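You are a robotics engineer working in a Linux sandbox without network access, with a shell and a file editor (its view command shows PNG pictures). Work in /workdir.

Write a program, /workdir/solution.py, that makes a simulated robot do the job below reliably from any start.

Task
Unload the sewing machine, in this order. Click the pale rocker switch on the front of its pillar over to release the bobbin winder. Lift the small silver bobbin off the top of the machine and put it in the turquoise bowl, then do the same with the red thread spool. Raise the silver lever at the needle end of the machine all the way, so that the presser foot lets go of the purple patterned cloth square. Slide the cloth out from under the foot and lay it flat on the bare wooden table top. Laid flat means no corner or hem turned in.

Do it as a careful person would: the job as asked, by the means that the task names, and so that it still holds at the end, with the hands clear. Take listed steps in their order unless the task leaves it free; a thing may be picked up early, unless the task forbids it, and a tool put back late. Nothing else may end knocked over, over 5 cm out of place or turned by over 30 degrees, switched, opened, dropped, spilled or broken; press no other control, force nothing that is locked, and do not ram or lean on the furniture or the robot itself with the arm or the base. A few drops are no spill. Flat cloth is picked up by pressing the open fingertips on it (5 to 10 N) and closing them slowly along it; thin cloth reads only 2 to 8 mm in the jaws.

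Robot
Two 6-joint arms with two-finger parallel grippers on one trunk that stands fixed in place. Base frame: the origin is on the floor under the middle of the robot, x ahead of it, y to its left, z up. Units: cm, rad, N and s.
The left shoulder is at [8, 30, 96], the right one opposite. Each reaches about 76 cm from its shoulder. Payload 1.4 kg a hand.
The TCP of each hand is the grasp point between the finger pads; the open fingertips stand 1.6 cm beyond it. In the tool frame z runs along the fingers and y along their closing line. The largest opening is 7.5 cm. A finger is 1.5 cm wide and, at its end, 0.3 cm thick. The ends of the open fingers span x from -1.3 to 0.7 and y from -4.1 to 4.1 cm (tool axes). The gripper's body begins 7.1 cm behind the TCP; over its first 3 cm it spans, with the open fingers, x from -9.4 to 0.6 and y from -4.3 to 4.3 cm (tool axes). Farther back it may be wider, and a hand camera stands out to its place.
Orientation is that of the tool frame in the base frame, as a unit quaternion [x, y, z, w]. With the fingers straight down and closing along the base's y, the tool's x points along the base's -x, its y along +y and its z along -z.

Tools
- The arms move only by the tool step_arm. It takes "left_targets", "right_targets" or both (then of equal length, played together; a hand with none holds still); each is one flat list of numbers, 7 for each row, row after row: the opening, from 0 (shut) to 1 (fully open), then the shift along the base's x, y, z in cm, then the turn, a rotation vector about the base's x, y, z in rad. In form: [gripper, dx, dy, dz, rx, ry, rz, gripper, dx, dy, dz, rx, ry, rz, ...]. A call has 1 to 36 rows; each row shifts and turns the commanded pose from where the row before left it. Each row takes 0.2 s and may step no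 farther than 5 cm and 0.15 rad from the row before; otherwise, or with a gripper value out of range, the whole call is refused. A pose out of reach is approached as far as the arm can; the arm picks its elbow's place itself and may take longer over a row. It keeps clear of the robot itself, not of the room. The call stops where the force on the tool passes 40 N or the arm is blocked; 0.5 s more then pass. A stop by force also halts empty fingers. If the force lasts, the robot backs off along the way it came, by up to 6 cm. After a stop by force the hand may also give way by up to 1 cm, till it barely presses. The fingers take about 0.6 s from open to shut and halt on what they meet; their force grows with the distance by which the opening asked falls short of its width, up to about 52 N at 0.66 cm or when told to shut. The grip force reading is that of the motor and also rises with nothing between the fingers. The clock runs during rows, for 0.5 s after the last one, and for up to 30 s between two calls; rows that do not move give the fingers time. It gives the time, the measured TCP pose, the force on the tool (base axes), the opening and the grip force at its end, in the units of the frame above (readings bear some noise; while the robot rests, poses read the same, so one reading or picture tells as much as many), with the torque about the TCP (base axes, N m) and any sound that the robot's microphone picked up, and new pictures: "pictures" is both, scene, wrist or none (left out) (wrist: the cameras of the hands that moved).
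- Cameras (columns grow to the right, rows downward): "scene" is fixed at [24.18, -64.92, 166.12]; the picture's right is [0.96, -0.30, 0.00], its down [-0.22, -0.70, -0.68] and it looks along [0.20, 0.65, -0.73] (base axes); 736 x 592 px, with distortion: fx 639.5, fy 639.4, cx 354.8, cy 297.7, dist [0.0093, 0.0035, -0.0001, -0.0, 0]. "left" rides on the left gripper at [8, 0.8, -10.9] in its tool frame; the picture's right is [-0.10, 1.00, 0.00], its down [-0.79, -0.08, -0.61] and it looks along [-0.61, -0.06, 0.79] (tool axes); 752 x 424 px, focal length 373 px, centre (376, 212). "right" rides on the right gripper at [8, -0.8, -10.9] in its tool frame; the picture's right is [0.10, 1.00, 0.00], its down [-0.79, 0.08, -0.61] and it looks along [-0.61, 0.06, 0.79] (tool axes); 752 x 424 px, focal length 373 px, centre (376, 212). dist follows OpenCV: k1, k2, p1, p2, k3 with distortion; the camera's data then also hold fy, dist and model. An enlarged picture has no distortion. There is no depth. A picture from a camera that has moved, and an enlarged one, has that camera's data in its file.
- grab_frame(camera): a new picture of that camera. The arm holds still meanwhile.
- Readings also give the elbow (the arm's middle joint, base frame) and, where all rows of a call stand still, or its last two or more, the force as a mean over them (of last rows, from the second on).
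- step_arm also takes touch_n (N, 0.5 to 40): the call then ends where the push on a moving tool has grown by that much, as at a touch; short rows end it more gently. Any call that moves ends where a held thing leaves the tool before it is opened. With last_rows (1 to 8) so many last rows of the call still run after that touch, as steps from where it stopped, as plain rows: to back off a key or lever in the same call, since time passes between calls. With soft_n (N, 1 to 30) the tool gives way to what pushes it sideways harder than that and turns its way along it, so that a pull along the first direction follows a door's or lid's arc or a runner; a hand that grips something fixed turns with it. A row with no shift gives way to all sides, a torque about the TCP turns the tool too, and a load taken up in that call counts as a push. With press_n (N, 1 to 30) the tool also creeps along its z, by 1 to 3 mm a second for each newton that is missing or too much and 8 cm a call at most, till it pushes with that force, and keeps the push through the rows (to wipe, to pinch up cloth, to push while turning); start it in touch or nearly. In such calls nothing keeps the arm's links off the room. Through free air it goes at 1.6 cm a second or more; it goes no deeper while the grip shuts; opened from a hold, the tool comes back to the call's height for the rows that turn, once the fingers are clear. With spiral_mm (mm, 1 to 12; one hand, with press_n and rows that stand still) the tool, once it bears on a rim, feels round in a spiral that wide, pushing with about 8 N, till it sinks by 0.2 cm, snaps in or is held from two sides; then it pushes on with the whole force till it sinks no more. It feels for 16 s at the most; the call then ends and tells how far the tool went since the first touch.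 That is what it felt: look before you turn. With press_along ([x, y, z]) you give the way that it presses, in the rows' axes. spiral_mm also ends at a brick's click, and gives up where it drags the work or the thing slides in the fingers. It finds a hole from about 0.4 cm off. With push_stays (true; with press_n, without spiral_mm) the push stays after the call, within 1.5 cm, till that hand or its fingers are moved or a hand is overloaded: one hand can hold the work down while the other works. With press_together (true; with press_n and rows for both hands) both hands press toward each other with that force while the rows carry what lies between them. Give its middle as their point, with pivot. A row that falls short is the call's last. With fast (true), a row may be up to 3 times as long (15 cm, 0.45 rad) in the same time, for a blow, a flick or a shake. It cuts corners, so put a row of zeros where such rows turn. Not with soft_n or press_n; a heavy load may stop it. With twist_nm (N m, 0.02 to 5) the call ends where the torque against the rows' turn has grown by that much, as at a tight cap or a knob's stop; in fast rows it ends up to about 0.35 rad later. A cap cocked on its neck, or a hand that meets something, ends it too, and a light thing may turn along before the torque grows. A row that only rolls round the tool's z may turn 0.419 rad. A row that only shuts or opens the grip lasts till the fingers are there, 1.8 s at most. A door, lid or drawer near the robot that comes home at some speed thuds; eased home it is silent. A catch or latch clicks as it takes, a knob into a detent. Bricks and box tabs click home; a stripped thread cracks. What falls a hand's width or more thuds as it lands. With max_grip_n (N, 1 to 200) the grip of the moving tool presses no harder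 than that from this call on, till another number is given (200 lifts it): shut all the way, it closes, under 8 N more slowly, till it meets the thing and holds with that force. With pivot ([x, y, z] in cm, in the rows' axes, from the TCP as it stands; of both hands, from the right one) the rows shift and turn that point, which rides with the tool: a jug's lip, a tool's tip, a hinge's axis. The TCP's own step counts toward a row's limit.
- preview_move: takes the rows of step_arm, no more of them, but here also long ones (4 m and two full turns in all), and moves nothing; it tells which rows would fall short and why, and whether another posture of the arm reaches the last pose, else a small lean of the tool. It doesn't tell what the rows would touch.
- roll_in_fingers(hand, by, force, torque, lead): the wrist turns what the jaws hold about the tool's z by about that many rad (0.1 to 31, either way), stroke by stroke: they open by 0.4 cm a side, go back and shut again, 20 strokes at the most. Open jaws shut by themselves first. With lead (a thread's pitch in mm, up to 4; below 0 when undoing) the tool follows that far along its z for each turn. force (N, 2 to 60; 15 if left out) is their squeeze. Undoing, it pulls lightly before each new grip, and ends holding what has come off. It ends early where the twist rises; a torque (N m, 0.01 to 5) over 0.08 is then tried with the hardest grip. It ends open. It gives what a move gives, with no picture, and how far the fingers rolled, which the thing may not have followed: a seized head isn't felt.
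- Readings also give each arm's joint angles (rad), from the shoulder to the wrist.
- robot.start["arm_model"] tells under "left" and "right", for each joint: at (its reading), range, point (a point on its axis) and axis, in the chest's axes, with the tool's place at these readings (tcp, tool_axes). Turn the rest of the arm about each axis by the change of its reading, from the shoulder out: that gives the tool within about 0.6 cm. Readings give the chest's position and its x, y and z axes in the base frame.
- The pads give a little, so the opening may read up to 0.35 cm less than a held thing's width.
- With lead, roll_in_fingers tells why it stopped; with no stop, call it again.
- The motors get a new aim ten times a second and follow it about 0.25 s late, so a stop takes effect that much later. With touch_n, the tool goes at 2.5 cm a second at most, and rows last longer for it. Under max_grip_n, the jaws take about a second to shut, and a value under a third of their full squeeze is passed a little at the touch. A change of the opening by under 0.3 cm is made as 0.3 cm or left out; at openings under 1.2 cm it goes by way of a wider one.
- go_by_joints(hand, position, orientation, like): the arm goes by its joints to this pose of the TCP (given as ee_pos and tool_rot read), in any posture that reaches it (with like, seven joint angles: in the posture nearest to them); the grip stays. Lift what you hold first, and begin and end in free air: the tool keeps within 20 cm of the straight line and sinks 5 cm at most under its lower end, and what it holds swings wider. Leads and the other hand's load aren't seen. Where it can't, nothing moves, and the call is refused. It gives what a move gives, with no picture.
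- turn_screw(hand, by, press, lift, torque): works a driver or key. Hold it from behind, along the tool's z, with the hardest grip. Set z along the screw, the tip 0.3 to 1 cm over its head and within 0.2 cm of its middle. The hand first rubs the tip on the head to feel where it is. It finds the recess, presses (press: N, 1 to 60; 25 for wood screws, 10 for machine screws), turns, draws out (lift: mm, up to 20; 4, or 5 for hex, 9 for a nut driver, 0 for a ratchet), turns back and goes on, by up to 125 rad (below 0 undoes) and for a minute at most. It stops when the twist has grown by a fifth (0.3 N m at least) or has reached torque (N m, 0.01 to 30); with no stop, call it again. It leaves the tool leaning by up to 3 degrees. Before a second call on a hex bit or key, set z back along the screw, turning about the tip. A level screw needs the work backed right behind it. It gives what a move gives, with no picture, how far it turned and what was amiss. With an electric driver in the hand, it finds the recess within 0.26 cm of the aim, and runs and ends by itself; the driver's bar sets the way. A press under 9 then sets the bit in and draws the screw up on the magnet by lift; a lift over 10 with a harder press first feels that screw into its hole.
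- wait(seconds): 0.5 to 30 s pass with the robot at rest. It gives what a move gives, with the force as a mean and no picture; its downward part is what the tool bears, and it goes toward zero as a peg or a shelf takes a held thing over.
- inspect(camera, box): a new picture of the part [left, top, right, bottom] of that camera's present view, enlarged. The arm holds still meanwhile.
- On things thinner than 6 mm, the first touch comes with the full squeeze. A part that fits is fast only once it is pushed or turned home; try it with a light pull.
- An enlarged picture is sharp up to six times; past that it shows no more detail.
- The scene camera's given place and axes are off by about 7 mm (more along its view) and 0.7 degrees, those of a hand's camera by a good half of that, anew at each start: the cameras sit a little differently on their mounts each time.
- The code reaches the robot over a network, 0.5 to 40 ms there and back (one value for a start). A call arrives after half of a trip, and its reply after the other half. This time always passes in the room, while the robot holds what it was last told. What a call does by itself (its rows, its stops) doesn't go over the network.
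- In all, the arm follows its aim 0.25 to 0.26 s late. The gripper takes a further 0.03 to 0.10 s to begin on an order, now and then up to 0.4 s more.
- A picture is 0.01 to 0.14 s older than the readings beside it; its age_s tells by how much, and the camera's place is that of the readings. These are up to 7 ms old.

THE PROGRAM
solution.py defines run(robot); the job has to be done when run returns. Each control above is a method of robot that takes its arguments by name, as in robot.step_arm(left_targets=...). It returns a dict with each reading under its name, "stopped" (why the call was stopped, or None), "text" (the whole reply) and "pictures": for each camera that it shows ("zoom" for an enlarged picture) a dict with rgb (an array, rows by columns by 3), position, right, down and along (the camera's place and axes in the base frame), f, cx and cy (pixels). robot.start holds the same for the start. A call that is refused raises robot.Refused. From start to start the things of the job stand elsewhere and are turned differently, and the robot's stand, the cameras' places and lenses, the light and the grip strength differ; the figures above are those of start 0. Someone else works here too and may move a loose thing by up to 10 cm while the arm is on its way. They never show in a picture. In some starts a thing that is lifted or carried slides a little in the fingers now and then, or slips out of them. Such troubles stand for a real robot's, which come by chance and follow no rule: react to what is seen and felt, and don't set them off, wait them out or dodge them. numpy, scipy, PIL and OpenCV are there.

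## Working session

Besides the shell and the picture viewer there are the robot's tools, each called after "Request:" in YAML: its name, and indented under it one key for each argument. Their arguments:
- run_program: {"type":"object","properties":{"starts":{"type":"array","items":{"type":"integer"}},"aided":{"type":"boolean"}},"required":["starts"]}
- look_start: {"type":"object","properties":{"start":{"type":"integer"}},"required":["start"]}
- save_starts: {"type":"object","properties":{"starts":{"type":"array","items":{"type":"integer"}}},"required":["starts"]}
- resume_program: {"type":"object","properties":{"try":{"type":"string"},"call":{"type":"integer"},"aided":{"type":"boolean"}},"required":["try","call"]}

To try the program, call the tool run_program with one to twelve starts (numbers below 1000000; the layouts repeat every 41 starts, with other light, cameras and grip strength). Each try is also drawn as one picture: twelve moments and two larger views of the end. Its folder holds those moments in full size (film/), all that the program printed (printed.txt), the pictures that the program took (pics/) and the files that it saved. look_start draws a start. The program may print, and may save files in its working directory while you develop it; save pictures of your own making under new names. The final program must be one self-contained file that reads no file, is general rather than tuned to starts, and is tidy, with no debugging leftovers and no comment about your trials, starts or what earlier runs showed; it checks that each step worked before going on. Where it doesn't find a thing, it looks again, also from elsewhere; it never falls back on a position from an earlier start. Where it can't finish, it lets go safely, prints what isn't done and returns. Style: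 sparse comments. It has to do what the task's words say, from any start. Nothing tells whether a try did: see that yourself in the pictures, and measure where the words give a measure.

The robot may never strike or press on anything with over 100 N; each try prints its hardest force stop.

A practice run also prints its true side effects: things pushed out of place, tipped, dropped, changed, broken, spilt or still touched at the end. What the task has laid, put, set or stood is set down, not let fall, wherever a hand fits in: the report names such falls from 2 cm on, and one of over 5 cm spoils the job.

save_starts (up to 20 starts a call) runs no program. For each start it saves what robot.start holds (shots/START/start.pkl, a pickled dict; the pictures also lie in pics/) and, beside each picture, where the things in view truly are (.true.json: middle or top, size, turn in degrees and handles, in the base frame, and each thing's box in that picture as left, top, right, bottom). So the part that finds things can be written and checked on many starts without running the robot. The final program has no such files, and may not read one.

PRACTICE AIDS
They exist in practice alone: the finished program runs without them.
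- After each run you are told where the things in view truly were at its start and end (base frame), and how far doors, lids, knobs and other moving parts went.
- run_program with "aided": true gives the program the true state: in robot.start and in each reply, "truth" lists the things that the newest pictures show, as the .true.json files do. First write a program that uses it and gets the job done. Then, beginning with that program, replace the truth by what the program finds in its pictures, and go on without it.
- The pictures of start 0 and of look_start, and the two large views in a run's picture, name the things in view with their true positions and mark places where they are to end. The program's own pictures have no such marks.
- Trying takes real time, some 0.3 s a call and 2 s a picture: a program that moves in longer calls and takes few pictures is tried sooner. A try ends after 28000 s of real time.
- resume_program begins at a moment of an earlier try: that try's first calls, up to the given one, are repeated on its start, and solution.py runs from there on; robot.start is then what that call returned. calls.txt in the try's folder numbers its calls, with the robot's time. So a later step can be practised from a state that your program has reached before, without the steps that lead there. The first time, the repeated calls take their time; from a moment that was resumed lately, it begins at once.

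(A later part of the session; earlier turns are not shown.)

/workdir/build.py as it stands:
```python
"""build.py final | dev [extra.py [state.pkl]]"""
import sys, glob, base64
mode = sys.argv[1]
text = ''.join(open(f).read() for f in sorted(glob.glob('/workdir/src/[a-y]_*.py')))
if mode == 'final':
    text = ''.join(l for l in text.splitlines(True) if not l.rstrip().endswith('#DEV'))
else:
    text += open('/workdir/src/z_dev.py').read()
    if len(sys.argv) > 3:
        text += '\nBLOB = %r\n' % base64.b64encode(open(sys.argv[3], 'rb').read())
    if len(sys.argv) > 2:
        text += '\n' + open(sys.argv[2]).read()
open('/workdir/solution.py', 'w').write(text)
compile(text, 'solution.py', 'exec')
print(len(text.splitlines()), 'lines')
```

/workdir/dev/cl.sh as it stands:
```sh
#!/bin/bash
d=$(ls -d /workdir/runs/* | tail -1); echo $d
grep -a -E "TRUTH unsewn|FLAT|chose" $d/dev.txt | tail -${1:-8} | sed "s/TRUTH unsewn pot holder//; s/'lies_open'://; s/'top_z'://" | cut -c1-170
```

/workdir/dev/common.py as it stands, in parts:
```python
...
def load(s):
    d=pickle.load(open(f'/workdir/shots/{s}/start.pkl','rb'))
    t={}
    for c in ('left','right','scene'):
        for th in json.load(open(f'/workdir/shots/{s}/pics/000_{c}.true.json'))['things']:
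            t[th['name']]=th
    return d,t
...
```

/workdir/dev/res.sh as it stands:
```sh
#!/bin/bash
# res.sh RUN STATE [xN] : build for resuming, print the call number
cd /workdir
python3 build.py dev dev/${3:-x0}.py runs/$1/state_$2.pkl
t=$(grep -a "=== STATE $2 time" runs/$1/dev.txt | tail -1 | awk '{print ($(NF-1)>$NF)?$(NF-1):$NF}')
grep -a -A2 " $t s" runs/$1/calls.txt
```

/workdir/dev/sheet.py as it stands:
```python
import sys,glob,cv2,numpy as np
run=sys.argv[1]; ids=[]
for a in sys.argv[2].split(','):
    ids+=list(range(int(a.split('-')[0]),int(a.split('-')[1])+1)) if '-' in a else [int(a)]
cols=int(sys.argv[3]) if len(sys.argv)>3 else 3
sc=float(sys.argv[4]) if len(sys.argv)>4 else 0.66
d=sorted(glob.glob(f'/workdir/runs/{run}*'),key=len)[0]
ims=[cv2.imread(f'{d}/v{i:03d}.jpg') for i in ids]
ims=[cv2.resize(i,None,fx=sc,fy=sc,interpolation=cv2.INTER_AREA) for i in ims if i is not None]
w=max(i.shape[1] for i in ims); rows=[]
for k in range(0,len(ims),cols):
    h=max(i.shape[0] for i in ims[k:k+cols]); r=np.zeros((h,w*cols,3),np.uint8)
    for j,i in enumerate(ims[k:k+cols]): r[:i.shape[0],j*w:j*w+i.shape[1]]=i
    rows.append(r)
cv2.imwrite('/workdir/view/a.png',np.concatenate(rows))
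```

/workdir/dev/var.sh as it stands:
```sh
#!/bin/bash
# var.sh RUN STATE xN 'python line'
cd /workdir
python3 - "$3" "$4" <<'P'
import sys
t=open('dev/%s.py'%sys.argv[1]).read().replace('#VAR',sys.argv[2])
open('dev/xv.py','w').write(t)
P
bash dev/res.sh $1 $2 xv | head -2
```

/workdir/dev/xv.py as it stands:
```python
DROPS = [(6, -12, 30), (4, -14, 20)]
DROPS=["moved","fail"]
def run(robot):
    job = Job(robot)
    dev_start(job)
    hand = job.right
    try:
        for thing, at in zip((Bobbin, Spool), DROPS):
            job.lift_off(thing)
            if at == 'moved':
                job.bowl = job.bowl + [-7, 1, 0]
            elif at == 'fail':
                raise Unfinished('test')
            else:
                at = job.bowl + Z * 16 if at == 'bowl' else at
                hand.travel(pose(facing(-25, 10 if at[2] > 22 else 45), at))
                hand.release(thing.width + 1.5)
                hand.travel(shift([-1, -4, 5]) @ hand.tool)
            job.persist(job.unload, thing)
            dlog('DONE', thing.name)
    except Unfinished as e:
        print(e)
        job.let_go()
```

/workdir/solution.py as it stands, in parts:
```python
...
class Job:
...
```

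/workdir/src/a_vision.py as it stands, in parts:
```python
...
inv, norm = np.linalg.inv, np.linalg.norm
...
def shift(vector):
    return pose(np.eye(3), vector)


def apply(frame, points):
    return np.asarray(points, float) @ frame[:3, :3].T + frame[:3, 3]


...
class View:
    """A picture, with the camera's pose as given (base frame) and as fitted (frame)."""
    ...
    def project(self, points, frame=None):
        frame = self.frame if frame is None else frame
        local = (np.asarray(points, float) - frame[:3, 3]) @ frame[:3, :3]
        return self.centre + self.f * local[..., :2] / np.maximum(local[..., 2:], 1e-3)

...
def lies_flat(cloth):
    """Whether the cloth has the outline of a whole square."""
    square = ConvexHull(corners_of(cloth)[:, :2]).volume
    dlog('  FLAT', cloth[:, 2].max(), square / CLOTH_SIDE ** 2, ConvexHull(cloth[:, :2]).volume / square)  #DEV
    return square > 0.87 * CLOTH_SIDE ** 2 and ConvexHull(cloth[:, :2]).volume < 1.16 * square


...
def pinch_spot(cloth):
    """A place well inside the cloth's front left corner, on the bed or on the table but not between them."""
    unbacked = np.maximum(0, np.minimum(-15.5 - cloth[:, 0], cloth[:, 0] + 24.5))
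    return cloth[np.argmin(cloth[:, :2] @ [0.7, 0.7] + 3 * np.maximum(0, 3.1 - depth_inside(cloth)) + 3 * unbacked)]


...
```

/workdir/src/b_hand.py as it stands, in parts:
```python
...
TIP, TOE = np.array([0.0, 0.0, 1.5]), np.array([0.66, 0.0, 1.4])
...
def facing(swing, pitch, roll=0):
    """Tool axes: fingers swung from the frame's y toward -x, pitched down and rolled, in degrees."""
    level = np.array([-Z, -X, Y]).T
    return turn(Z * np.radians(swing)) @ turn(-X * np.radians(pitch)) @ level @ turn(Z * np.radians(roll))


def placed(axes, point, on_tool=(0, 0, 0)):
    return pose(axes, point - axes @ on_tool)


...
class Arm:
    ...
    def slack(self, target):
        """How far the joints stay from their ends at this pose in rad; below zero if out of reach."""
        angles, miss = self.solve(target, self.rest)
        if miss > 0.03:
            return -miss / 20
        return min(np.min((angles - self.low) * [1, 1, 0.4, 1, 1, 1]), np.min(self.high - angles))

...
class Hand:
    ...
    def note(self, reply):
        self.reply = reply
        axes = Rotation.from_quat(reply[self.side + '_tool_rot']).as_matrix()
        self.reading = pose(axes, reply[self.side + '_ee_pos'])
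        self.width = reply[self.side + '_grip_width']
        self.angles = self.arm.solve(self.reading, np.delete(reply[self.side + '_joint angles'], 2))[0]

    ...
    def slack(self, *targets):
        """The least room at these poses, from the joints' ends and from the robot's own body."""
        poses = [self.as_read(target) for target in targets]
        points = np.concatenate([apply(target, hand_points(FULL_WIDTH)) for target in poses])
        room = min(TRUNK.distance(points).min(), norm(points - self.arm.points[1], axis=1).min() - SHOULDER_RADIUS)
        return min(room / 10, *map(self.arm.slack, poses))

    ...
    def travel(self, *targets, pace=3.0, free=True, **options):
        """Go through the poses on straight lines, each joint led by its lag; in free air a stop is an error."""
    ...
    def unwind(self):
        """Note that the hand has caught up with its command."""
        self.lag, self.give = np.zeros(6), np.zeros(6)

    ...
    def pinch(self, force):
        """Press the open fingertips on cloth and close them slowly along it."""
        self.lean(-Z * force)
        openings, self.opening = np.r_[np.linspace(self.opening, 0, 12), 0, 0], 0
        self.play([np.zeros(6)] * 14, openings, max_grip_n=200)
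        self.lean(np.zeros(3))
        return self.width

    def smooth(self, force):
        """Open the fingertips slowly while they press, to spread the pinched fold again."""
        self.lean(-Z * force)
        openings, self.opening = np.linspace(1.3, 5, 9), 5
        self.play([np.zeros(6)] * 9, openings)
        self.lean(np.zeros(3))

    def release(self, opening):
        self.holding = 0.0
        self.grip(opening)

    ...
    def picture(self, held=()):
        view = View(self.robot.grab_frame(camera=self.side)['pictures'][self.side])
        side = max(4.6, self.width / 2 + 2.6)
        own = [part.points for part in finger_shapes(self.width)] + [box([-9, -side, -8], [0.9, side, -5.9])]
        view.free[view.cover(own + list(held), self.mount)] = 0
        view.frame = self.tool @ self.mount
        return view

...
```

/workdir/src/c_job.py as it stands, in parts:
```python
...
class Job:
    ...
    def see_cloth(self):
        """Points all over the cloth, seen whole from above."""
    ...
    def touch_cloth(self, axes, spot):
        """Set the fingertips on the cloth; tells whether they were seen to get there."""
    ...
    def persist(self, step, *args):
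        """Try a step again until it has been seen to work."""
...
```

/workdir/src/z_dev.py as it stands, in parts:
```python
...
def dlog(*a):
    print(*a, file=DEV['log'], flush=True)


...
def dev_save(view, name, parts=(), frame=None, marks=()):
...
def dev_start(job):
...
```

Request:
resume_program:
  try: "037_start105"
  call: 99
  aided: true

```text
start 105: the program ran to its end; ended at 260 s after 79 calls; force stops 0; side effects: none; picture: runs/047_start105/film.png
truly, at the start (base frame, cm): bobbin winder clutch middle [58.8, -30.0, 95.0], turned to 16.0 degrees (shut 0.0, open 16.0); bobbin middle [63.0, -31.5, 101.2], turned -180.0 degrees; turquoise bowl middle [44.0, -27.6, 78.5], turned -78.0 degrees; red thread spool middle [63.0, -24.0, 102.4], turned -180.0 degrees; presser foot lever middle [64.2, -1.3, 90.3], turned to 50.0 degrees (shut 0.0, open 50.0); unsewn pot holder middle [61.4, -6.8, 81.8], its own corners [[55.0, 0.1, 81.9], [54.7, -12.7, 81.8], [67.4, -13.5, 81.8], [67.7, -0.7, 81.8]], 100% lying open; mending table top [64.0, 17.0, 76.0], turned -90.0 degrees; blue thread spool middle [45.0, -45.0, 78.2], turned -180.0 degrees; sewing machine flywheel middle [63.0, -36.5, 96.5], turned to -0.0 degrees (shut 0.0, open 360.0); sewing machine middle [63.0, -19.0, 88.7], turned -90.0 degrees; sewing machine crank middle [63.0, -43.0, 91.2], turned to -0.0 degrees (shut 0.0, open 360.0); thread drawer middle [52.4, -36.0, 62.8], slid to 0.0 (shut 0.0, open 32.8); thread tension knob middle [59.2, -5.5, 94.5], turned to 0.0 degrees (shut 0.0, open 240.0); presser foot middle [63.6, -6.0, 83.7], slid to 1.2 (shut 0.0, open 1.2); creased tea towel middle [55.0, 62.7, 77.5], its own corners [[42.0, 80.8, 77.5],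 [42.0, 47.2, 77.5], [66.2, 45.5, 77.5], [66.3, 79.1, 77.5]], 100% lying open; iron heat dial middle [77.0, 23.5, 83.9], turned to 0.0 degrees (shut 0.0, open 270.0)
truly, at the end (base frame, cm): bobbin winder clutch middle [58.8, -30.0, 95.1], turned to 0.0 degrees (shut 0.0, open 16.0); bobbin middle [44.6, -27.8, 77.4], turned -88.0 degrees; turquoise bowl middle [44.0, -27.6, 78.5], turned -78.0 degrees; red thread spool middle [42.7, -27.7, 79.0], turned -177.0 degrees; presser foot lever middle [64.2, -0.5, 92.0], turned to 0.0 degrees (shut 0.0, open 50.0); unsewn pot holder middle [56.4, 16.6, 76.4], its own corners [[55.1, 25.4, 76.8], [47.8, 15.0, 76.3], [58.2, 7.8, 76.3], [64.8, 18.3, 76.3]], 100% lying open; mending table top [64.0, 17.0, 76.0], turned -90.0 degrees; blue thread spool middle [45.0, -45.0, 78.2], turned -180.0 degrees; sewing machine crank middle [63.0, -43.0, 91.2], turned to -0.0 degrees (shut 0.0, open 360.0); sewing machine flywheel middle [63.0, -36.5, 96.5], turned to -0.0 degrees (shut 0.0, open 360.0); stitch length knob middle [58.2, -30.0, 89.0], turned to 0.0 degrees (shut 0.0, open 180.0)
truly, parts that move: bobbin winder clutch turns from 0 (shut) to 16 (open) degrees: 16 at the start, -0 to 16 on the way, 0 at the end; presser foot lever turns from 0 (shut) to 50 (open) degrees: 50 at the start, -0 to 50 on the way, 0 at the end; sewing machine flywheel turns from 0 (shut) to 360 (open) degrees: -0 at the start, -0 to -0 on the way, -0 at the end; sewing machine crank turns from 0 (shut) to 360 (open) degrees: -0 at the start, -0 to -0 on the way, -0 at the end; thread drawer slides from 0 (shut) to 328 (open) mm: 0 at the start, 0 to 0 on the way, 0 at the end; thread tension knob turns from 0 (shut) to 240 (open) degrees: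 0 at the start, 0 to 0 on the way, 0 at the end; presser foot slides from 0 (shut) to 12 (open) mm: 12 at the start, 0 to 12 on the way, 0 at the end; iron heat dial turns from 0 (shut) to 270 (open) degrees: 0 at the start, 0 to 0 on the way, 0 at the end
```

```bash
cd /workdir; bash dev/cl.sh 20;  bash dev/var.sh 037_start106 6 x12 'K=2'
```

```text
/workdir/runs/047_start105
  chose 0.43 [-30  55]
   [-12.2  -1.6   5.8] { 1.0,  82.2} [[-19.1, -8.0, 5.9], [-6.3, -8.3, 5.8], [-5.5, 4.4, 5.8], [-18.3, 4.7, 5.8]]
  chose 0.16 [-50  25]
  chose 0.35 [-75  58]
  chose 0.42 [-30  65]
   [-19.8  -3.6   4.2] { 0.84,  82.3} [[-26.5, -7.8, 0.4], [-16.6, -11.2, 5.3], [-12.8, 0.8, 5.8], [-22.5, 3.6, 1.4]]
  chose 0.37 [-50  58]
  chose 0.35 [-75  58]
  chose 0.44 [-30  65]
  chose 0.28 [-10  75]
   [-29.2  -5.    0.4] { 1.0,  78.2} [[-38.2, -7.3, 0.9], [-27.7, -13.4, 0.3], [-21.3, -3.3, 2.2], [-31.6, 3.1, 0.3]]
  chose 0.41 [-50  58]
  chose 0.35 [-75  58]
  chose 0.27 [-30  75]
   [-35.6  -6.6   0.4] { 1.0,  76.9} [[-44.4, -7.9, 0.8], [-34.0, -15.2, 0.3], [-26.8, -4.8, 0.3], [-37.3, 1.8, 0.3]]
  FLAT 0.7000000000000028 0.9094195181264907 1.1158956548008145
1474 lines
93 131.2 s step_arm
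```

Request:
resume_program:
  try: "037_start106"
  call: 93
  aided: true

```text
start 106: the program ran to its end; ended at 297 s after 132 calls; force stops 0; side effects: none; picture: runs/048_start106/film.png
truly, at the start (base frame, cm): bobbin winder clutch middle [62.8, -15.0, 95.0], turned to 16.0 degrees (shut 0.0, open 16.0); bobbin middle [66.8, -13.1, 101.2], turned -135.0 degrees; turquoise bowl middle [49.9, -24.5, 78.5], turned -140.0 degrees; red thread spool middle [61.5, -7.8, 102.4], turned -135.0 degrees; presser foot lever middle [46.3, 9.1, 90.3], turned to 50.0 degrees (shut 0.0, open 50.0); unsewn pot holder middle [48.2, 3.2, 81.8], its own corners [[38.8, 3.6, 81.9], [47.7, -5.6, 81.8], [57.2, 2.8, 81.8], [48.4, 12.0, 81.8]], 100% lying open; mending table top [33.2, 21.9, 76.0], turned -45.0 degrees; iron heat dial middle [37.8, 35.7, 83.9], turned to 0.0 degrees (shut 0.0, open 270.0); iron middle [36.8, 36.8, 83.6], turned -45.0 degrees; blue thread spool middle [63.6, -35.4, 78.2], turned -135.0 degrees; stitch length knob middle [62.4, -15.4, 89.0], turned to 0.0 degrees (shut 0.0, open 180.0); presser foot middle [49.2, 5.4, 83.7], slid to 1.2 (shut 0.0, open 1.2); iron cord middle [25.3, 59.9, 80.9]; thread tension knob middle [45.7, 2.6, 94.5], turned to 0.0 degrees (shut 0.0, open 240.0); sewing machine middle [58.0, -4.2, 88.7], turned -45.0 degrees; sewing machine flywheel middle [70.4, -16.6, 96.5], turned to -0.0 degrees (shut 0.0, open 360.0)
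truly, at the end (base frame, cm): bobbin winder clutch middle [62.8, -15.0, 95.1], turned to 0.0 degrees (shut 0.0, open 16.0); bobbin middle [49.6, -22.7, 77.4], turned -63.0 degrees; turquoise bowl middle [49.9, -24.5, 78.5], turned -140.0 degrees; red thread spool middle [50.2, -24.9, 77.9], turned -63.0 degrees; presser foot lever middle [45.8, 9.7, 92.0], turned to 0.0 degrees (shut 0.0, open 50.0); unsewn pot holder middle [23.5, 24.5, 76.7], its own corners [[16.1, 22.2, 76.9], [21.3, 17.8, 78.0], [24.5, 29.6, 77.3], [23.7, 32.2, 76.3]], 70% lying open; mending table top [33.2, 21.9, 76.0], turned -45.0 degrees; iron heat dial middle [37.8, 35.7, 83.9], turned to 0.0 degrees (shut 0.0, open 270.0); iron middle [36.8, 36.8, 83.6], turned -45.0 degrees; iron cord middle [25.3, 59.9, 80.9]; creased tea towel middle [-5.4, 47.9, 77.5], its own corners [[-27.4, 51.4, 77.5], [-3.7, 27.7, 77.5], [14.7, 43.7, 77.5], [-9.1, 67.4, 77.5]], 100% lying open; table ironing board middle [-5.7, 48.1, 76.7], turned -45.0 degrees; thread tension knob middle [45.7, 2.6, 94.5], turned to 0.0 degrees (shut 0.0, open 240.0)
truly, parts that move: bobbin winder clutch turns from 0 (shut) to 16 (open) degrees: 16 at the start, 0 to 16 on the way, 0 at the end; presser foot lever turns from 0 (shut) to 50 (open) degrees: 50 at the start, -0 to 50 on the way, 0 at the end; iron heat dial turns from 0 (shut) to 270 (open) degrees: 0 at the start, 0 to 0 on the way, 0 at the end; stitch length knob turns from 0 (shut) to 180 (open) degrees: 0 at the start, 0 to 0 on the way, 0 at the end; presser foot slides from 0 (shut) to 12 (open) mm: 12 at the start, 0 to 12 on the way, 0 at the end; thread tension knob turns from 0 (shut) to 240 (open) degrees: 0 at the start, 0 to 0 on the way, 0 at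 the end; sewing machine flywheel turns from 0 (shut) to 360 (open) degrees: -0 at the start, -0 to -0 on the way, 0 at the end; sewing machine crank turns from 0 (shut) to 360 (open) degrees: 0 at the start, 0 to 0 on the way, 0 at the end
Could not lay the cloth on the table: it failed again and again.
Not done: lay the cloth on the table.
```

```bash
cd /workdir; bash dev/cl.sh 20;  bash dev/var.sh 037_start108 6 x12 'K=3'
```

```text
/workdir/runs/048_start106
  chose 0.23 [-10  75]
   [-35.78  -1.41   0.8 ] { 0.7,  78.6} [[-40.4, -7.7, 0.8], [-33.9, -8.2, 2.6], [-38.3, 3.5, 1.0], [-39.7, 4.9, 0.3]]
  FLAT 0.7000000000000028 0.5961934311710426 1.1046684487864318
  chose 0.18 [-45  80]
  chose 0.20 [-45  85]
   [-38.75  -4.1    0.8 ] { 0.65,  78.6} [[-43.8, -10.1, 0.8], [-37.2, -10.9, 2.6], [-41.1, 0.9, 1.0], [-42.5, 2.5, 0.3]]
  FLAT 0.70000000000001 0.5603078980812474 1.1767278296527883
  chose -0.09 [10 60]
  chose 0.20 [-30  75]
   [-42.36  -1.63   0.8 ] { 0.69,  78.4} [[-46.7, -8.0, 0.8], [-40.4, -8.3, 2.4], [-45.0, 3.3, 0.9], [-46.5, 4.7, 0.3]]
  FLAT 0.7000000000000028 0.5196627573659339 1.2401859962638415
  chose -0.09 [-70  60]
  chose 0.12 [-30  85]
   [-42.36  -1.63   0.8 ] { 0.69,  78.4} [[-46.7, -8.0, 0.8], [-40.4, -8.3, 2.4], [-45.0, 3.3, 0.9], [-46.5, 4.7, 0.3]]
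  FLAT 0.70000000000001 0.6264846186132522 1.0846716934514782
  chose 0.16 [-20  80]
  chose 0.13 [-30  85]
   [-40.09  -4.88   0.7 ] { 0.72,  78.0} [[-44.1, -11.7, 0.8], [-37.1, -11.2, 2.0], [-42.6, -0.2, 1.4], [-45.2, 1.1, 0.3]]
  FLAT 0.70000000000001 0.6610513305788194 1.097895195705412
  chose 0.10 [-70  80]
1474 lines
105 142.6 s step_arm
```

```bash
cd /workdir; grep -a -E "TRUTH unsewn|CLOTH|FAKE|STROKE|max_grip" runs/048*/dev.txt | sed "s/TRUTH unsewn pot holder//; s/'lies_open'://; s/'top_z'://" | cut -c1-190 | head -14; for f in runs/048*/v*.pkl; do python3 -c "
import pickle,sys; d=pickle.load(open('$f','rb')); print('$f'[-7:-4] if d['name']=='cloth' else '',end=' ')"; done
```

```text
  CLOTH [[-18.9, -8.5, 6.2], [-6.4, -8.4, 6.2], [-5.6, 4.0, 6.2], [-18.3, 4.4, 6.2]] sides [12.97 12.48 12.35 12.68] spot [-15.54  -5.52   6.2 ]
   [-12.16  -1.7    5.8 ] { 1.0,  82.2} [[-19.1, -8.1, 5.9], [-6.3, -8.3, 5.8], [-5.5, 4.4, 5.8], [-18.2, 4.7, 5.8]]
t160.1 l 14 d [0. 0. 0.] 0 {'max_grip_n': 200} -> [-16.6   -6.21   6.68] pitch 26 w 0.41 g 38.6 F [-2.19  0.22  7.1 ] 
FAKE SLIP
  CLOTH [[-22.2, 1.0, 2.4], [-27.6, 1.6, 0.7], [-30.7, -10.4, 0.7], [-21.8, -12.0, 1.7]] sides [13.    5.74 12.41  9.08] spot [-27.07  -8.13   0.7 ]
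   [-24.75  -5.23   0.9 ] { 0.69,  79.3} [[-30.7, -10.5, 0.8], [-23.4, -12.2, 3.2], [-26.5, -0.4, 0.9], [-27.7, 1.7, 0.3]]
  STROKE [-26.78  -1.03   0.7 ] [-32.67   1.33   1.02]
  CLOTH [[-26.9, 3.9, 0.7], [-33.3, 3.5, 0.7], [-35.6, -8.5, 0.7], [-26.1, -9.1, 0.7]] sides [13.03  6.37 12.26  9.51] spot [-32.05  -6.05   0.7 ]
   [-30.26  -3.11   0.8 ] { 0.66,  79.1} [[-35.7, -8.7, 0.8], [-28.7, -10.0, 3.1], [-32.2, 1.8, 0.9], [-33.3, 3.7, 0.3]]
  STROKE [-32.09   1.42   0.7 ] [-37.97   3.35   0.7 ]
  CLOTH [[-32.9, 4.7, 0.7], [-39.6, 4.8, 0.7], [-40.4, -7.8, 0.7], [-30.9, -6.8, 0.7]] sides [11.68  6.72 12.58  9.53] spot [-37.27  -4.83   0.7 ]
   [-35.78  -1.41   0.8 ] { 0.7,  78.6} [[-40.4, -7.7, 0.8], [-33.9, -8.2, 2.6], [-38.3, 3.5, 1.0], [-39.7, 4.9, 0.3]]
  STROKE [-38.37  -6.26   0.7 ] [-41.96  -8.96   0.7 ]
  CLOTH [[-35.8, 3.2, 0.7], [-42.5, 2.4, 0.7], [-43.8, -7.2, 0.7], [-34.2, -9.7, 0.7]] sides [13.05  6.79  9.66  9.92] spot [-40.55  -6.28   0.7 ]
     006     011      017       024     029       036       043      049      
```

```bash
cd /workdir; python3 dev/sheet.py 048_start106 11,17,24,49 2 1; n=$(grep -a -n "max_grip" runs/048*/dev.txt | head -1| cut -d: -f1); sed -n "$n,$((n+24))p" runs/048*/dev.txt | grep -a -v "err " | cut -c1-150
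```

```text
t160.1 l 14 d [0. 0. 0.] 0 {'max_grip_n': 200} -> [-16.6   -6.21   6.68] pitch 26 w 0.41 g 38.6 F [-2.19  0.22  7.1 ] 
t161.8 l 6 d [ 3.08 -2.67  4.92] 13  -> [-16.31  -6.07   7.19] pitch 25 w 0.41 g 38.5 F [-1.77  0.5   0.6 ] 
=== STATE pinched time 0 161.8
t164.2 l 9 d [-5.02  4.37  1.25] 9  -> [-22.53  -6.59   8.28] pitch 33 w 0.41 g 37.7 F [ 2.61 -1.78 -1.8 ] 
t166.3 l 8 d [-2.6   2.82 -2.49] 26  -> [-26.73  -6.48   6.08] pitch 57 w 0.41 g 37.4 F [-3.19 -0.9   0.1 ] 
t167.6 l 3 d [0. 0. 0.] 0  -> [-26.67  -6.49   6.1 ] pitch 57 w 2.02 g 0.0 F [-2.83 -0.84  0.3 ] 
t168.7 l 3 d [ 0.63 -0.67  3.59] 2  -> [-25.97  -6.48   9.12] pitch 56 w 2.02 g 0.0 F [-0.28  0.85 -3.  ] 
t170.1 l 3 d [0. 0. 0.] 0  -> [-25.95  -6.48   9.14] pitch 56 w 0.0 g 44.6 F [ 0.36  1.06 -1.7 ] 
FAKE SLIP
t172.8 l 11 d [-3.5   3.48 -5.83] 21  -> [-30.92  -6.67   4.07] pitch 75 w 0.0 g 44.0 F [-3.4  -0.69  1.1 ] 
t174.3 l 3 d [0. 0. 0.] 0  -> [-31.01  -6.62   4.06] pitch 75 w 4.46 g 0.0 F [-2.98 -1.26 -0.4 ] 
t175.6 l 4 d [-3.57  0.26  4.64] 1  -> [-33.29  -8.79   8.49] pitch 74 w 4.46 g 0.0 F [ 3.12  1.68 -1.2 ] 
RETRY
  chose 0.29 [-30  75]
t178.0 l 9 d [-5.7  -2.1  14.96] 40  -> [-35.93 -14.1   23.28] pitch 75 w 7.47 g 0.0 F [ 0.29  1.27 -1.6 ] 
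  look v10 q 0.82 moved [-0.15  0.19 -0.05] joints [0.4 0.1 0.1 2.7 2.7 1.6] at [-36.11 -13.86  23.27]
  CLOTH [[-22.2, 1.0, 2.4], [-27.6, 1.6, 0.7], [-30.7, -10.4, 0.7], [-21.8, -12.0, 1.7]] sides [13.    5.74 12.41  9.08] spot [-27.07  -8.13   0.7 ]
  TRUTH unsewn pot holder [-24.75  -5.23   0.9 ] {'lies_open': 0.69, 'top_z': 79.3} [[-30.7, -10.5, 0.8], [-23.4, -12.2, 3.2], [-26.5, -0.4, 0.9], [-2
  FLAT 3.0092193644189713 0.5556278568435636 1.0732089613076599
```

View /workdir/view/a.png

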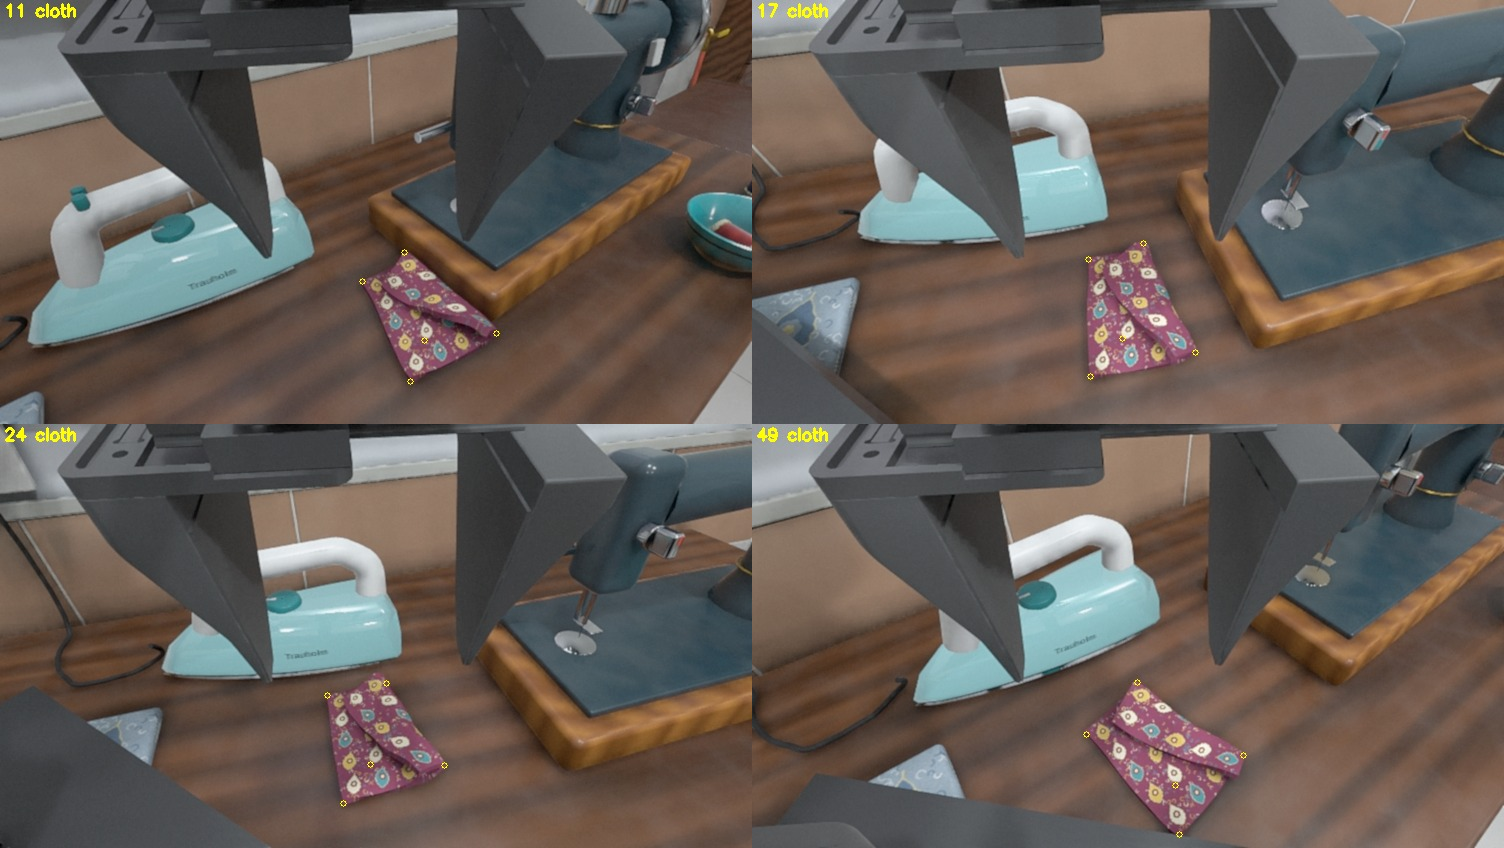

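```bash
cd /workdir; grep -a -A2 " 175.6 s" runs/048*/calls.txt; cat > dev/x13.py <<'E'
UP, START, GOAL, SW, PITCH = 15, (-27, -2), (-39, -9), -60, 70
#VAR
def snap(job, name):
    r = job.robot.grab_frame(camera='scene')
    v = View(r['pictures']['scene'])
    c = [x for x in r['truth'] if x['name'] == 'unsewn pot holder'] if 'truth' in r else []
    p = v.project(apply(job.left.machine, [-32, -4, 5]), v.given).astype(int)
    z = job.robot.inspect(camera='scene', box=[int(p[0] - 90), int(p[1] - 80), int(p[0] + 90), int(p[1] + 70)])
    dev_save(View(z['pictures']['zoom']), name)
    if c:
        dlog('  TRUTH unsewn', name, c[0]['lies_open'], apply(inv(job.left.machine), c[0]['own_corners']).round(1).tolist())

def run(robot):
    job = Job(robot)
    dev_start(job)
    hand = job.left
    hand.note(robot.start)
    hand.unwind()
    job.cloth = np.array([-26, -5, 1])
    cloth = job.see_cloth()
    spot = pinch_spot(cloth)
    hand.opening = 4.0
    axes = facing(SW, PITCH)
    dlog('slack', hand.slack(placed(axes, spot, TOE), placed(axes, np.r_[START, UP], TOE), placed(axes, np.r_[GOAL, 1], TOE)))
    job.touch_cloth(axes, spot)
    hand.pinch(8)
    hand.travel(placed(axes, spot + Z * 6, TOE), pace=1.5)
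    snap(job, 'half')
    hand.travel(placed(axes, np.r_[START, UP], TOE), pace=1.5)
    snap(job, 'up')
    a, b = np.r_[START, UP], np.r_[GOAL, 0.9]
    for k in (0.33, 0.66, 1):
        hand.travel(placed(axes, a + k * (b - a), TOE), pace=1.0, free=False)
        snap(job, 'lay%.1f' % k)
    hand.smooth(3.5)
    hand.release(4.5)
    hand.travel(shift([-3, -2, 4]) @ hand.tool)
    job.cloth = b + [4, 3, 0]
    lies_flat(job.see_cloth())
    snap(job, 'end')
E
bash dev/res.sh 048_start106 pinched x13
```

```text
122 175.6 s step_arm
123 178.0 s step_arm
124 178.0 s grab_frame
1503 lines
114 161.8 s step_arm
115 164.2 s step_arm
116 166.3 s step_arm
```

Request:
resume_program:
  try: "048_start106"
  call: 122
  aided: true

```text
start 106: the program ran to its end; ended at 228 s after 45 calls; force stops 0; side effects: none; picture: runs/049_start106/film.png
truly, at the start (base frame, cm): bobbin winder clutch middle [62.8, -15.0, 95.0], turned to 16.0 degrees (shut 0.0, open 16.0); bobbin middle [66.8, -13.1, 101.2], turned -135.0 degrees; turquoise bowl middle [49.9, -24.5, 78.5], turned -140.0 degrees; red thread spool middle [61.5, -7.8, 102.4], turned -135.0 degrees; presser foot lever middle [46.3, 9.1, 90.3], turned to 50.0 degrees (shut 0.0, open 50.0); unsewn pot holder middle [48.2, 3.2, 81.8], its own corners [[38.8, 3.6, 81.9], [47.7, -5.6, 81.8], [57.2, 2.8, 81.8], [48.4, 12.0, 81.8]], 100% lying open; mending table top [33.2, 21.9, 76.0], turned -45.0 degrees; iron heat dial middle [37.8, 35.7, 83.9], turned to 0.0 degrees (shut 0.0, open 270.0); iron middle [36.8, 36.8, 83.6], turned -45.0 degrees; blue thread spool middle [63.6, -35.4, 78.2], turned -135.0 degrees; stitch length knob middle [62.4, -15.4, 89.0], turned to 0.0 degrees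 (shut 0.0, open 180.0); presser foot middle [49.2, 5.4, 83.7], slid to 1.2 (shut 0.0, open 1.2); iron cord middle [25.3, 59.9, 80.9]; thread tension knob middle [45.7, 2.6, 94.5], turned to 0.0 degrees (shut 0.0, open 240.0); sewing machine middle [58.0, -4.2, 88.7], turned -45.0 degrees; sewing machine flywheel middle [70.4, -16.6, 96.5], turned to -0.0 degrees (shut 0.0, open 360.0)
truly, at the end (base frame, cm): bobbin winder clutch middle [62.8, -15.0, 95.1], turned to 0.0 degrees (shut 0.0, open 16.0); bobbin middle [49.6, -22.7, 77.4], turned -63.0 degrees; turquoise bowl middle [49.9, -24.5, 78.5], turned -140.0 degrees; red thread spool middle [50.2, -24.9, 77.9], turned -63.0 degrees; presser foot lever middle [45.8, 9.7, 92.0], turned to 0.0 degrees (shut 0.0, open 50.0); unsewn pot holder middle [28.6, 15.4, 76.7], its own corners [[19.6, 18.2, 77.1], [26.2, 7.9, 76.3], [37.3, 14.0, 76.3], [30.8, 15.8, 76.3]], 85% lying open; mending table top [33.2, 21.9, 76.0], turned -45.0 degrees; thread tension knob middle [45.7, 2.6, 94.5], turned to 0.0 degrees (shut 0.0, open 240.0); iron heat dial middle [37.8, 35.7, 83.9], turned to 0.0 degrees (shut 0.0, open 270.0); iron middle [36.8, 36.8, 83.6], turned -45.0 degrees
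truly, parts that move: bobbin winder clutch turns from 0 (shut) to 16 (open) degrees: 16 at the start, 0 to 16 on the way, 0 at the end; presser foot lever turns from 0 (shut) to 50 (open) degrees: 50 at the start, 0 to 50 on the way, 0 at the end; iron heat dial turns from 0 (shut) to 270 (open) degrees: 0 at the start, 0 to 0 on the way, 0 at the end; stitch length knob turns from 0 (shut) to 180 (open) degrees: 0 at the start, 0 to 0 on the way, 0 at the end; presser foot slides from 0 (shut) to 12 (open) mm: 12 at the start, 0 to 12 on the way, 0 at the end; thread tension knob turns from 0 (shut) to 240 (open) degrees: 0 at the start, 0 to 0 on the way, 0 at the end; sewing machine flywheel turns from 0 (shut) to 360 (open) degrees: -0 at the start, -0 to -0 on the way, 0 at the end; thread drawer slides from 0 (shut) to 328 (open) mm: 0 at the start, 0 to 0 on the way, 0 at the end
```

```bash
cd /workdir; cat > dev/snaps.sh <<'E'
#!/bin/bash
d=$(ls -d /workdir/runs/* | tail -1); echo $d
grep -a -E "TRUTH unsewn|FLAT|max_grip|slack|CLOTH" $d/dev.txt | cut -c1-170
ids=$(python3 - $d <<'P'
import pickle,glob,sys
print(','.join(f[-7:-4] for f in sorted(glob.glob(sys.argv[1]+'/v*.pkl')) if (lambda n: not n.startswith(('q','mount','scene')))(pickle.load(open(f,'rb'))['name'])))
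P
)
python3 /workdir/dev/sheet.py $(basename $d) $ids ${1:-4} ${2:-0.5}
E
bash dev/snaps.sh
```

```text
/workdir/runs/049_start106
  CLOTH [[-22.1, 1.1, 2.5], [-27.8, 1.3, 0.7], [-30.6, -10.5, 0.7], [-21.7, -11.8, 2.2]] sides [12.88  5.96 12.05  9.12] spot [-26.91  -7.99   0.7 ]
slack -0.0410198374745022
t194.1 l 14 d [0. 0. 0.] 0 {'max_grip_n': 200} -> [-27.11  -7.83   1.75] pitch 71 w 0.4 g 49.1 F [ 0.42 -1.13  8.6 ] 
  TRUTH unsewn half 0.41 [[-29.5, -9.0, 7.1], [-24.2, -9.4, 4.7], [-26.7, 0.3, 3.7], [-27.8, -0.9, 0.3]]
  TRUTH unsewn up 0.36 [[-29.6, -3.1, 15.7], [-24.2, -3.6, 13.3], [-26.9, 5.9, 12.2], [-25.8, 1.6, 6.9]]
  TRUTH unsewn lay0.3 0.36 [[-33.2, -5.2, 11.5], [-27.8, -5.6, 9.2], [-30.4, 3.8, 8.0], [-29.4, -0.1, 2.8]]
  TRUTH unsewn lay0.7 0.37 [[-37.2, -7.5, 6.8], [-31.9, -7.9, 4.4], [-34.6, 1.6, 3.7], [-31.6, -2.6, 0.3]]
  TRUTH unsewn lay1.0 0.48 [[-40.9, -9.5, 2.2], [-32.3, -10.9, 1.7], [-35.6, -0.3, 5.3], [-32.2, -2.2, 0.3]]
  CLOTH [[-42.6, -10.4, 0.7], [-31.4, -13.9, 0.7], [-27.5, -2.4, 0.7], [-34.4, 0.0, 0.7]] sides [13.27 11.77 12.13  7.24] spot [-38.66  -9.23   0.7 ]
  FLAT 0.7000000000000028 0.7134490637633429 1.1882612693623569
  TRUTH unsewn end 0.85 [[-42.6, -9.0, 1.1], [-30.7, -11.7, 0.3], [-27.1, 0.5, 0.3], [-33.0, -2.8, 0.3]]
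```

View /workdir/view/a.png

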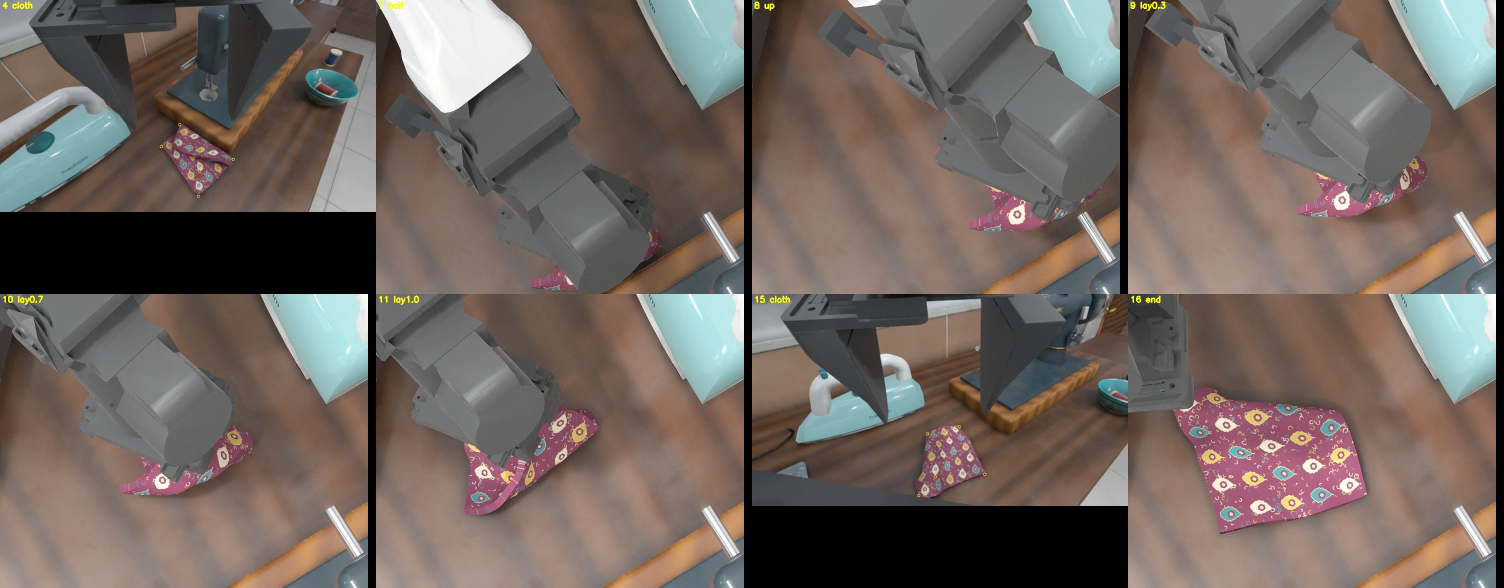

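```bash
cd /workdir; tail -9 runs/049*/calls.txt; cat > dev/x14.py <<'E'
AT = [-34, -6, 0.7]
#VAR
def run(robot):
    job = Job(robot)
    dev_start(job)
    hand = job.left
    hand.note(robot.start)
    hand.unwind()
    hand.shots = [0] * 4
    job.cloth = np.array(AT)
    try:
        job.persist(job.lay_cloth)
    except Unfinished as e:
        print(e)
E
python3 build.py dev dev/x14.py runs/048_start106/state_pinched.pkl
```

```text
159 223.1 s step_arm
160 224.2 s step_arm
161 224.2 s grab_frame
162 225.7 s step_arm
163 225.7 s grab_frame
164 227.5 s step_arm
165 227.6 s grab_frame
166 227.8 s grab_frame
167 227.8 s inspect
1477 lines
```

Request:
resume_program:
  try: "049_start106"
  call: 164
  aided: true

```text
start 106: the program ran to its end; ended at 247 s after 16 calls; force stops 0; side effects: none; picture: runs/050_start106/film.png
truly, at the start (base frame, cm): bobbin winder clutch middle [62.8, -15.0, 95.0], turned to 16.0 degrees (shut 0.0, open 16.0); bobbin middle [66.8, -13.1, 101.2], turned -135.0 degrees; turquoise bowl middle [49.9, -24.5, 78.5], turned -140.0 degrees; red thread spool middle [61.5, -7.8, 102.4], turned -135.0 degrees; presser foot lever middle [46.3, 9.1, 90.3], turned to 50.0 degrees (shut 0.0, open 50.0); unsewn pot holder middle [48.2, 3.2, 81.8], its own corners [[38.8, 3.6, 81.9], [47.7, -5.6, 81.8], [57.2, 2.8, 81.8], [48.4, 12.0, 81.8]], 100% lying open; mending table top [33.2, 21.9, 76.0], turned -45.0 degrees; iron heat dial middle [37.8, 35.7, 83.9], turned to 0.0 degrees (shut 0.0, open 270.0); iron middle [36.8, 36.8, 83.6], turned -45.0 degrees; blue thread spool middle [63.6, -35.4, 78.2], turned -135.0 degrees; stitch length knob middle [62.4, -15.4, 89.0], turned to 0.0 degrees (shut 0.0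, open 180.0); presser foot middle [49.2, 5.4, 83.7], slid to 1.2 (shut 0.0, open 1.2); iron cord middle [25.3, 59.9, 80.9]; thread tension knob middle [45.7, 2.6, 94.5], turned to 0.0 degrees (shut 0.0, open 240.0); sewing machine middle [58.0, -4.2, 88.7], turned -45.0 degrees; sewing machine flywheel middle [70.4, -16.6, 96.5], turned to -0.0 degrees (shut 0.0, open 360.0)
truly, at the end (base frame, cm): bobbin winder clutch middle [62.8, -15.0, 95.1], turned to 0.0 degrees (shut 0.0, open 16.0); bobbin middle [49.6, -22.7, 77.4], turned -63.0 degrees; turquoise bowl middle [49.9, -24.5, 78.5], turned -140.0 degrees; red thread spool middle [50.2, -24.9, 77.9], turned -63.0 degrees; presser foot lever middle [45.8, 9.7, 92.0], turned to 0.0 degrees (shut 0.0, open 50.0); unsewn pot holder middle [29.2, 20.7, 76.6], its own corners [[20.1, 23.0, 76.4], [27.3, 12.8, 76.3], [38.0, 19.7, 76.3], [31.4, 21.2, 76.3]], 91% lying open; mending table top [33.2, 21.9, 76.0], turned -45.0 degrees; iron heat dial middle [37.8, 35.7, 83.9], turned to 0.0 degrees (shut 0.0, open 270.0); thread tension knob middle [45.7, 2.6, 94.5], turned to 0.0 degrees (shut 0.0, open 240.0); iron middle [36.8, 36.8, 83.6], turned -45.0 degrees; presser foot middle [49.2, 5.4, 84.9], slid to 0.0 (shut 0.0, open 1.2); creased tea towel middle [-5.4, 47.9, 77.5], its own corners [[-27.4, 51.4, 77.5], [-3.7, 27.7, 77.5], [14.7, 43.7, 77.5], [-9.1, 67.4, 77.5]], 100% lying open; table ironing board middle [-5.7, 48.1, 76.7], turned -45.0 degrees
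truly, parts that move: bobbin winder clutch turns from 0 (shut) to 16 (open) degrees: 16 at the start, 0 to 16 on the way, 0 at the end; presser foot lever turns from 0 (shut) to 50 (open) degrees: 50 at the start, 0 to 50 on the way, 0 at the end; iron heat dial turns from 0 (shut) to 270 (open) degrees: 0 at the start, 0 to 0 on the way, 0 at the end; stitch length knob turns from 0 (shut) to 180 (open) degrees: 0 at the start, 0 to 0 on the way, 0 at the end; presser foot slides from 0 (shut) to 12 (open) mm: 12 at the start, 0 to 12 on the way, 0 at the end; thread tension knob turns from 0 (shut) to 240 (open) degrees: 0 at the start, 0 to 0 on the way, 0 at the end; sewing machine flywheel turns from 0 (shut) to 360 (open) degrees: -0 at the start, -0 to -0 on the way, 0 at the end
the hand cannot get there
```

```bash
cd /workdir; grep -a -E "TRUTH unsewn|STROKE|FLAT" runs/050*/dev.txt | sed "s/TRUTH unsewn pot holder//; s/'lies_open'://; s/'top_z'://" | cut -c1-150 | head -24
```

```text
   [-34.65  -6.93   0.7 ] { 0.85,  78.1} [[-43.0, -11.3, 1.1], [-31.0, -13.9, 0.3], [-27.5, -1.8, 0.3], [-33.4, -5.1, 0.3]]
  FLAT 0.7000000000000028 0.7078179277704001 1.18334488634076
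  STROKE [-34.38  -2.44   0.7 ] [-38.88   1.49   0.7 ]
   [-37.97  -2.76   0.6 ] { 0.91,  78.0} [[-46.0, -7.6, 0.4], [-33.7, -9.7, 0.3], [-31.0, 2.8, 0.3], [-36.8, -0.8, 0.3]]
  FLAT 0.7000000000000028 0.7283641427290366 1.1955433851236787
  STROKE [-38.33   1.63   0.7 ] [-42.62   3.5    0.7 ]
```

```bash
cd /workdir; sed -i 's/    job.cloth = np.array(\[-26, -5, 1\])/    job.cloth, hand.shots = np.array(AT), [0] * 4/; s/^UP, START, GOAL, SW, PITCH = .*/UP, START, GOAL, SW, PITCH, AT = 15, (-27, -2), (-39, -9), -60, 70, (-34, -6, 1)/' dev/x13.py; python3 - <<'E'
p='/workdir/dev/x13.py'; t=open(p).read()
t=t.replace("    snap(job, 'half')\n","")
t=t.replace("""    p = v.project(apply(job.left.machine, [-32, -4, 5]), v.given).astype(int)
    z = job.robot.inspect(camera='scene', box=[int(p[0] - 90), int(p[1] - 80), int(p[0] + 90), int(p[1] + 70)])
    dev_save(View(z['pictures']['zoom']), name)
""","""    dev_save(job.left.picture(), name)
""")
open(p,'w').write(t)
E
python3 build.py dev dev/x13.py runs/048_start106/state_pinched.pkl
```

```text
1500 lines
```

Request:
resume_program:
  try: "049_start106"
  call: 164
  aided: true

```text
start 106: the program ran to its end; ended at 271 s after 33 calls; force stops 0; side effects: none; picture: runs/051_start106/film.png
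truly, at the start (base frame, cm): bobbin winder clutch middle [62.8, -15.0, 95.0], turned to 16.0 degrees (shut 0.0, open 16.0); bobbin middle [66.8, -13.1, 101.2], turned -135.0 degrees; turquoise bowl middle [49.9, -24.5, 78.5], turned -140.0 degrees; red thread spool middle [61.5, -7.8, 102.4], turned -135.0 degrees; presser foot lever middle [46.3, 9.1, 90.3], turned to 50.0 degrees (shut 0.0, open 50.0); unsewn pot holder middle [48.2, 3.2, 81.8], its own corners [[38.8, 3.6, 81.9], [47.7, -5.6, 81.8], [57.2, 2.8, 81.8], [48.4, 12.0, 81.8]], 100% lying open; mending table top [33.2, 21.9, 76.0], turned -45.0 degrees; iron heat dial middle [37.8, 35.7, 83.9], turned to 0.0 degrees (shut 0.0, open 270.0); iron middle [36.8, 36.8, 83.6], turned -45.0 degrees; blue thread spool middle [63.6, -35.4, 78.2], turned -135.0 degrees; stitch length knob middle [62.4, -15.4, 89.0], turned to 0.0 degrees (shut 0.0, open 180.0); presser foot middle [49.2, 5.4, 83.7], slid to 1.2 (shut 0.0, open 1.2); iron cord middle [25.3, 59.9, 80.9]; thread tension knob middle [45.7, 2.6, 94.5], turned to 0.0 degrees (shut 0.0, open 240.0); sewing machine middle [58.0, -4.2, 88.7], turned -45.0 degrees; sewing machine flywheel middle [70.4, -16.6, 96.5], turned to -0.0 degrees (shut 0.0, open 360.0)
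truly, at the end (base frame, cm): bobbin winder clutch middle [62.8, -15.0, 95.1], turned to 0.0 degrees (shut 0.0, open 16.0); bobbin middle [49.6, -22.7, 77.4], turned -63.0 degrees; turquoise bowl middle [49.9, -24.5, 78.5], turned -140.0 degrees; red thread spool middle [50.2, -24.9, 77.9], turned -63.0 degrees; presser foot lever middle [45.8, 9.7, 92.0], turned to 0.0 degrees (shut 0.0, open 50.0); unsewn pot holder middle [29.8, 14.8, 77.0], its own corners [[20.9, 16.6, 76.7], [31.5, 11.4, 76.3], [37.6, 12.4, 76.3], [32.3, 14.6, 76.3]], 65% lying open; mending table top [33.2, 21.9, 76.0], turned -45.0 degrees; thread tension knob middle [45.7, 2.6, 94.5], turned to 0.0 degrees (shut 0.0, open 240.0); iron heat dial middle [37.8, 35.7, 83.9], turned to 0.0 degrees (shut 0.0, open 270.0); iron middle [36.8, 36.8, 83.6], turned -45.0 degrees
truly, parts that move: bobbin winder clutch turns from 0 (shut) to 16 (open) degrees: 16 at the start, 0 to 16 on the way, 0 at the end; presser foot lever turns from 0 (shut) to 50 (open) degrees: 50 at the start, 0 to 50 on the way, 0 at the end; iron heat dial turns from 0 (shut) to 270 (open) degrees: 0 at the start, 0 to 0 on the way, 0 at the end; stitch length knob turns from 0 (shut) to 180 (open) degrees: 0 at the start, 0 to 0 on the way, 0 at the end; presser foot slides from 0 (shut) to 12 (open) mm: 12 at the start, 0 to 12 on the way, 0 at the end; thread tension knob turns from 0 (shut) to 240 (open) degrees: 0 at the start, 0 to 0 on the way, 0 at the end; sewing machine flywheel turns from 0 (shut) to 360 (open) degrees: -0 at the start, -0 to -0 on the way, 0 at the end
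```

```bash
cd /workdir; bash dev/snaps.sh
```

```text
/workdir/runs/051_start106
  CLOTH [[-42.5, -10.3, 0.7], [-31.4, -14.0, 0.7], [-27.6, -2.2, 0.7], [-34.3, -0.0, 0.7]] sides [13.17 11.74 12.33  7.07] spot [-38.62  -9.27   0.7 ]
slack -0.03444445554257811
t243.5 l 14 d [0. 0. 0.] 0 {'max_grip_n': 200} -> [-39.88  -9.25   2.46] pitch 73 w 0.41 g 58.9 F [ 0.15  0.85 -0.2 ] 
  TRUTH unsewn up 0.34 [[-29.4, -2.1, 16.4], [-20.5, -1.8, 9.2], [-22.1, 2.3, 5.6], [-24.6, 4.8, 9.1]]
  TRUTH unsewn lay0.3 0.32 [[-33.2, -4.3, 11.1], [-24.3, -3.9, 3.7], [-26.4, -0.1, 0.3], [-28.5, 2.5, 3.7]]
  TRUTH unsewn lay0.7 0.53 [[-37.2, -6.6, 6.5], [-27.5, -4.9, 0.3], [-26.4, -0.1, 0.3], [-29.9, -0.4, 0.3]]
  TRUTH unsewn lay1.0 0.62 [[-40.5, -8.9, 2.1], [-29.3, -5.4, 0.3], [-25.7, -0.4, 0.3], [-31.1, -2.5, 0.3]]
  CLOTH [[-29.6, -11.1, 0.7], [-26.4, -2.7, 0.7], [-33.5, -0.5, 0.7], [-41.1, -11.3, 0.7]] sides [11.49  9.02  7.42 13.16] spot [-35.87  -8.18   0.7 ]
  FLAT 0.7000000000000028 0.5754913397397493 1.2012665796542012
  TRUTH unsewn end 0.65 [[-40.6, -9.2, 0.7], [-29.4, -5.5, 0.3], [-25.8, -0.4, 0.3], [-31.1, -2.6, 0.3]]
```

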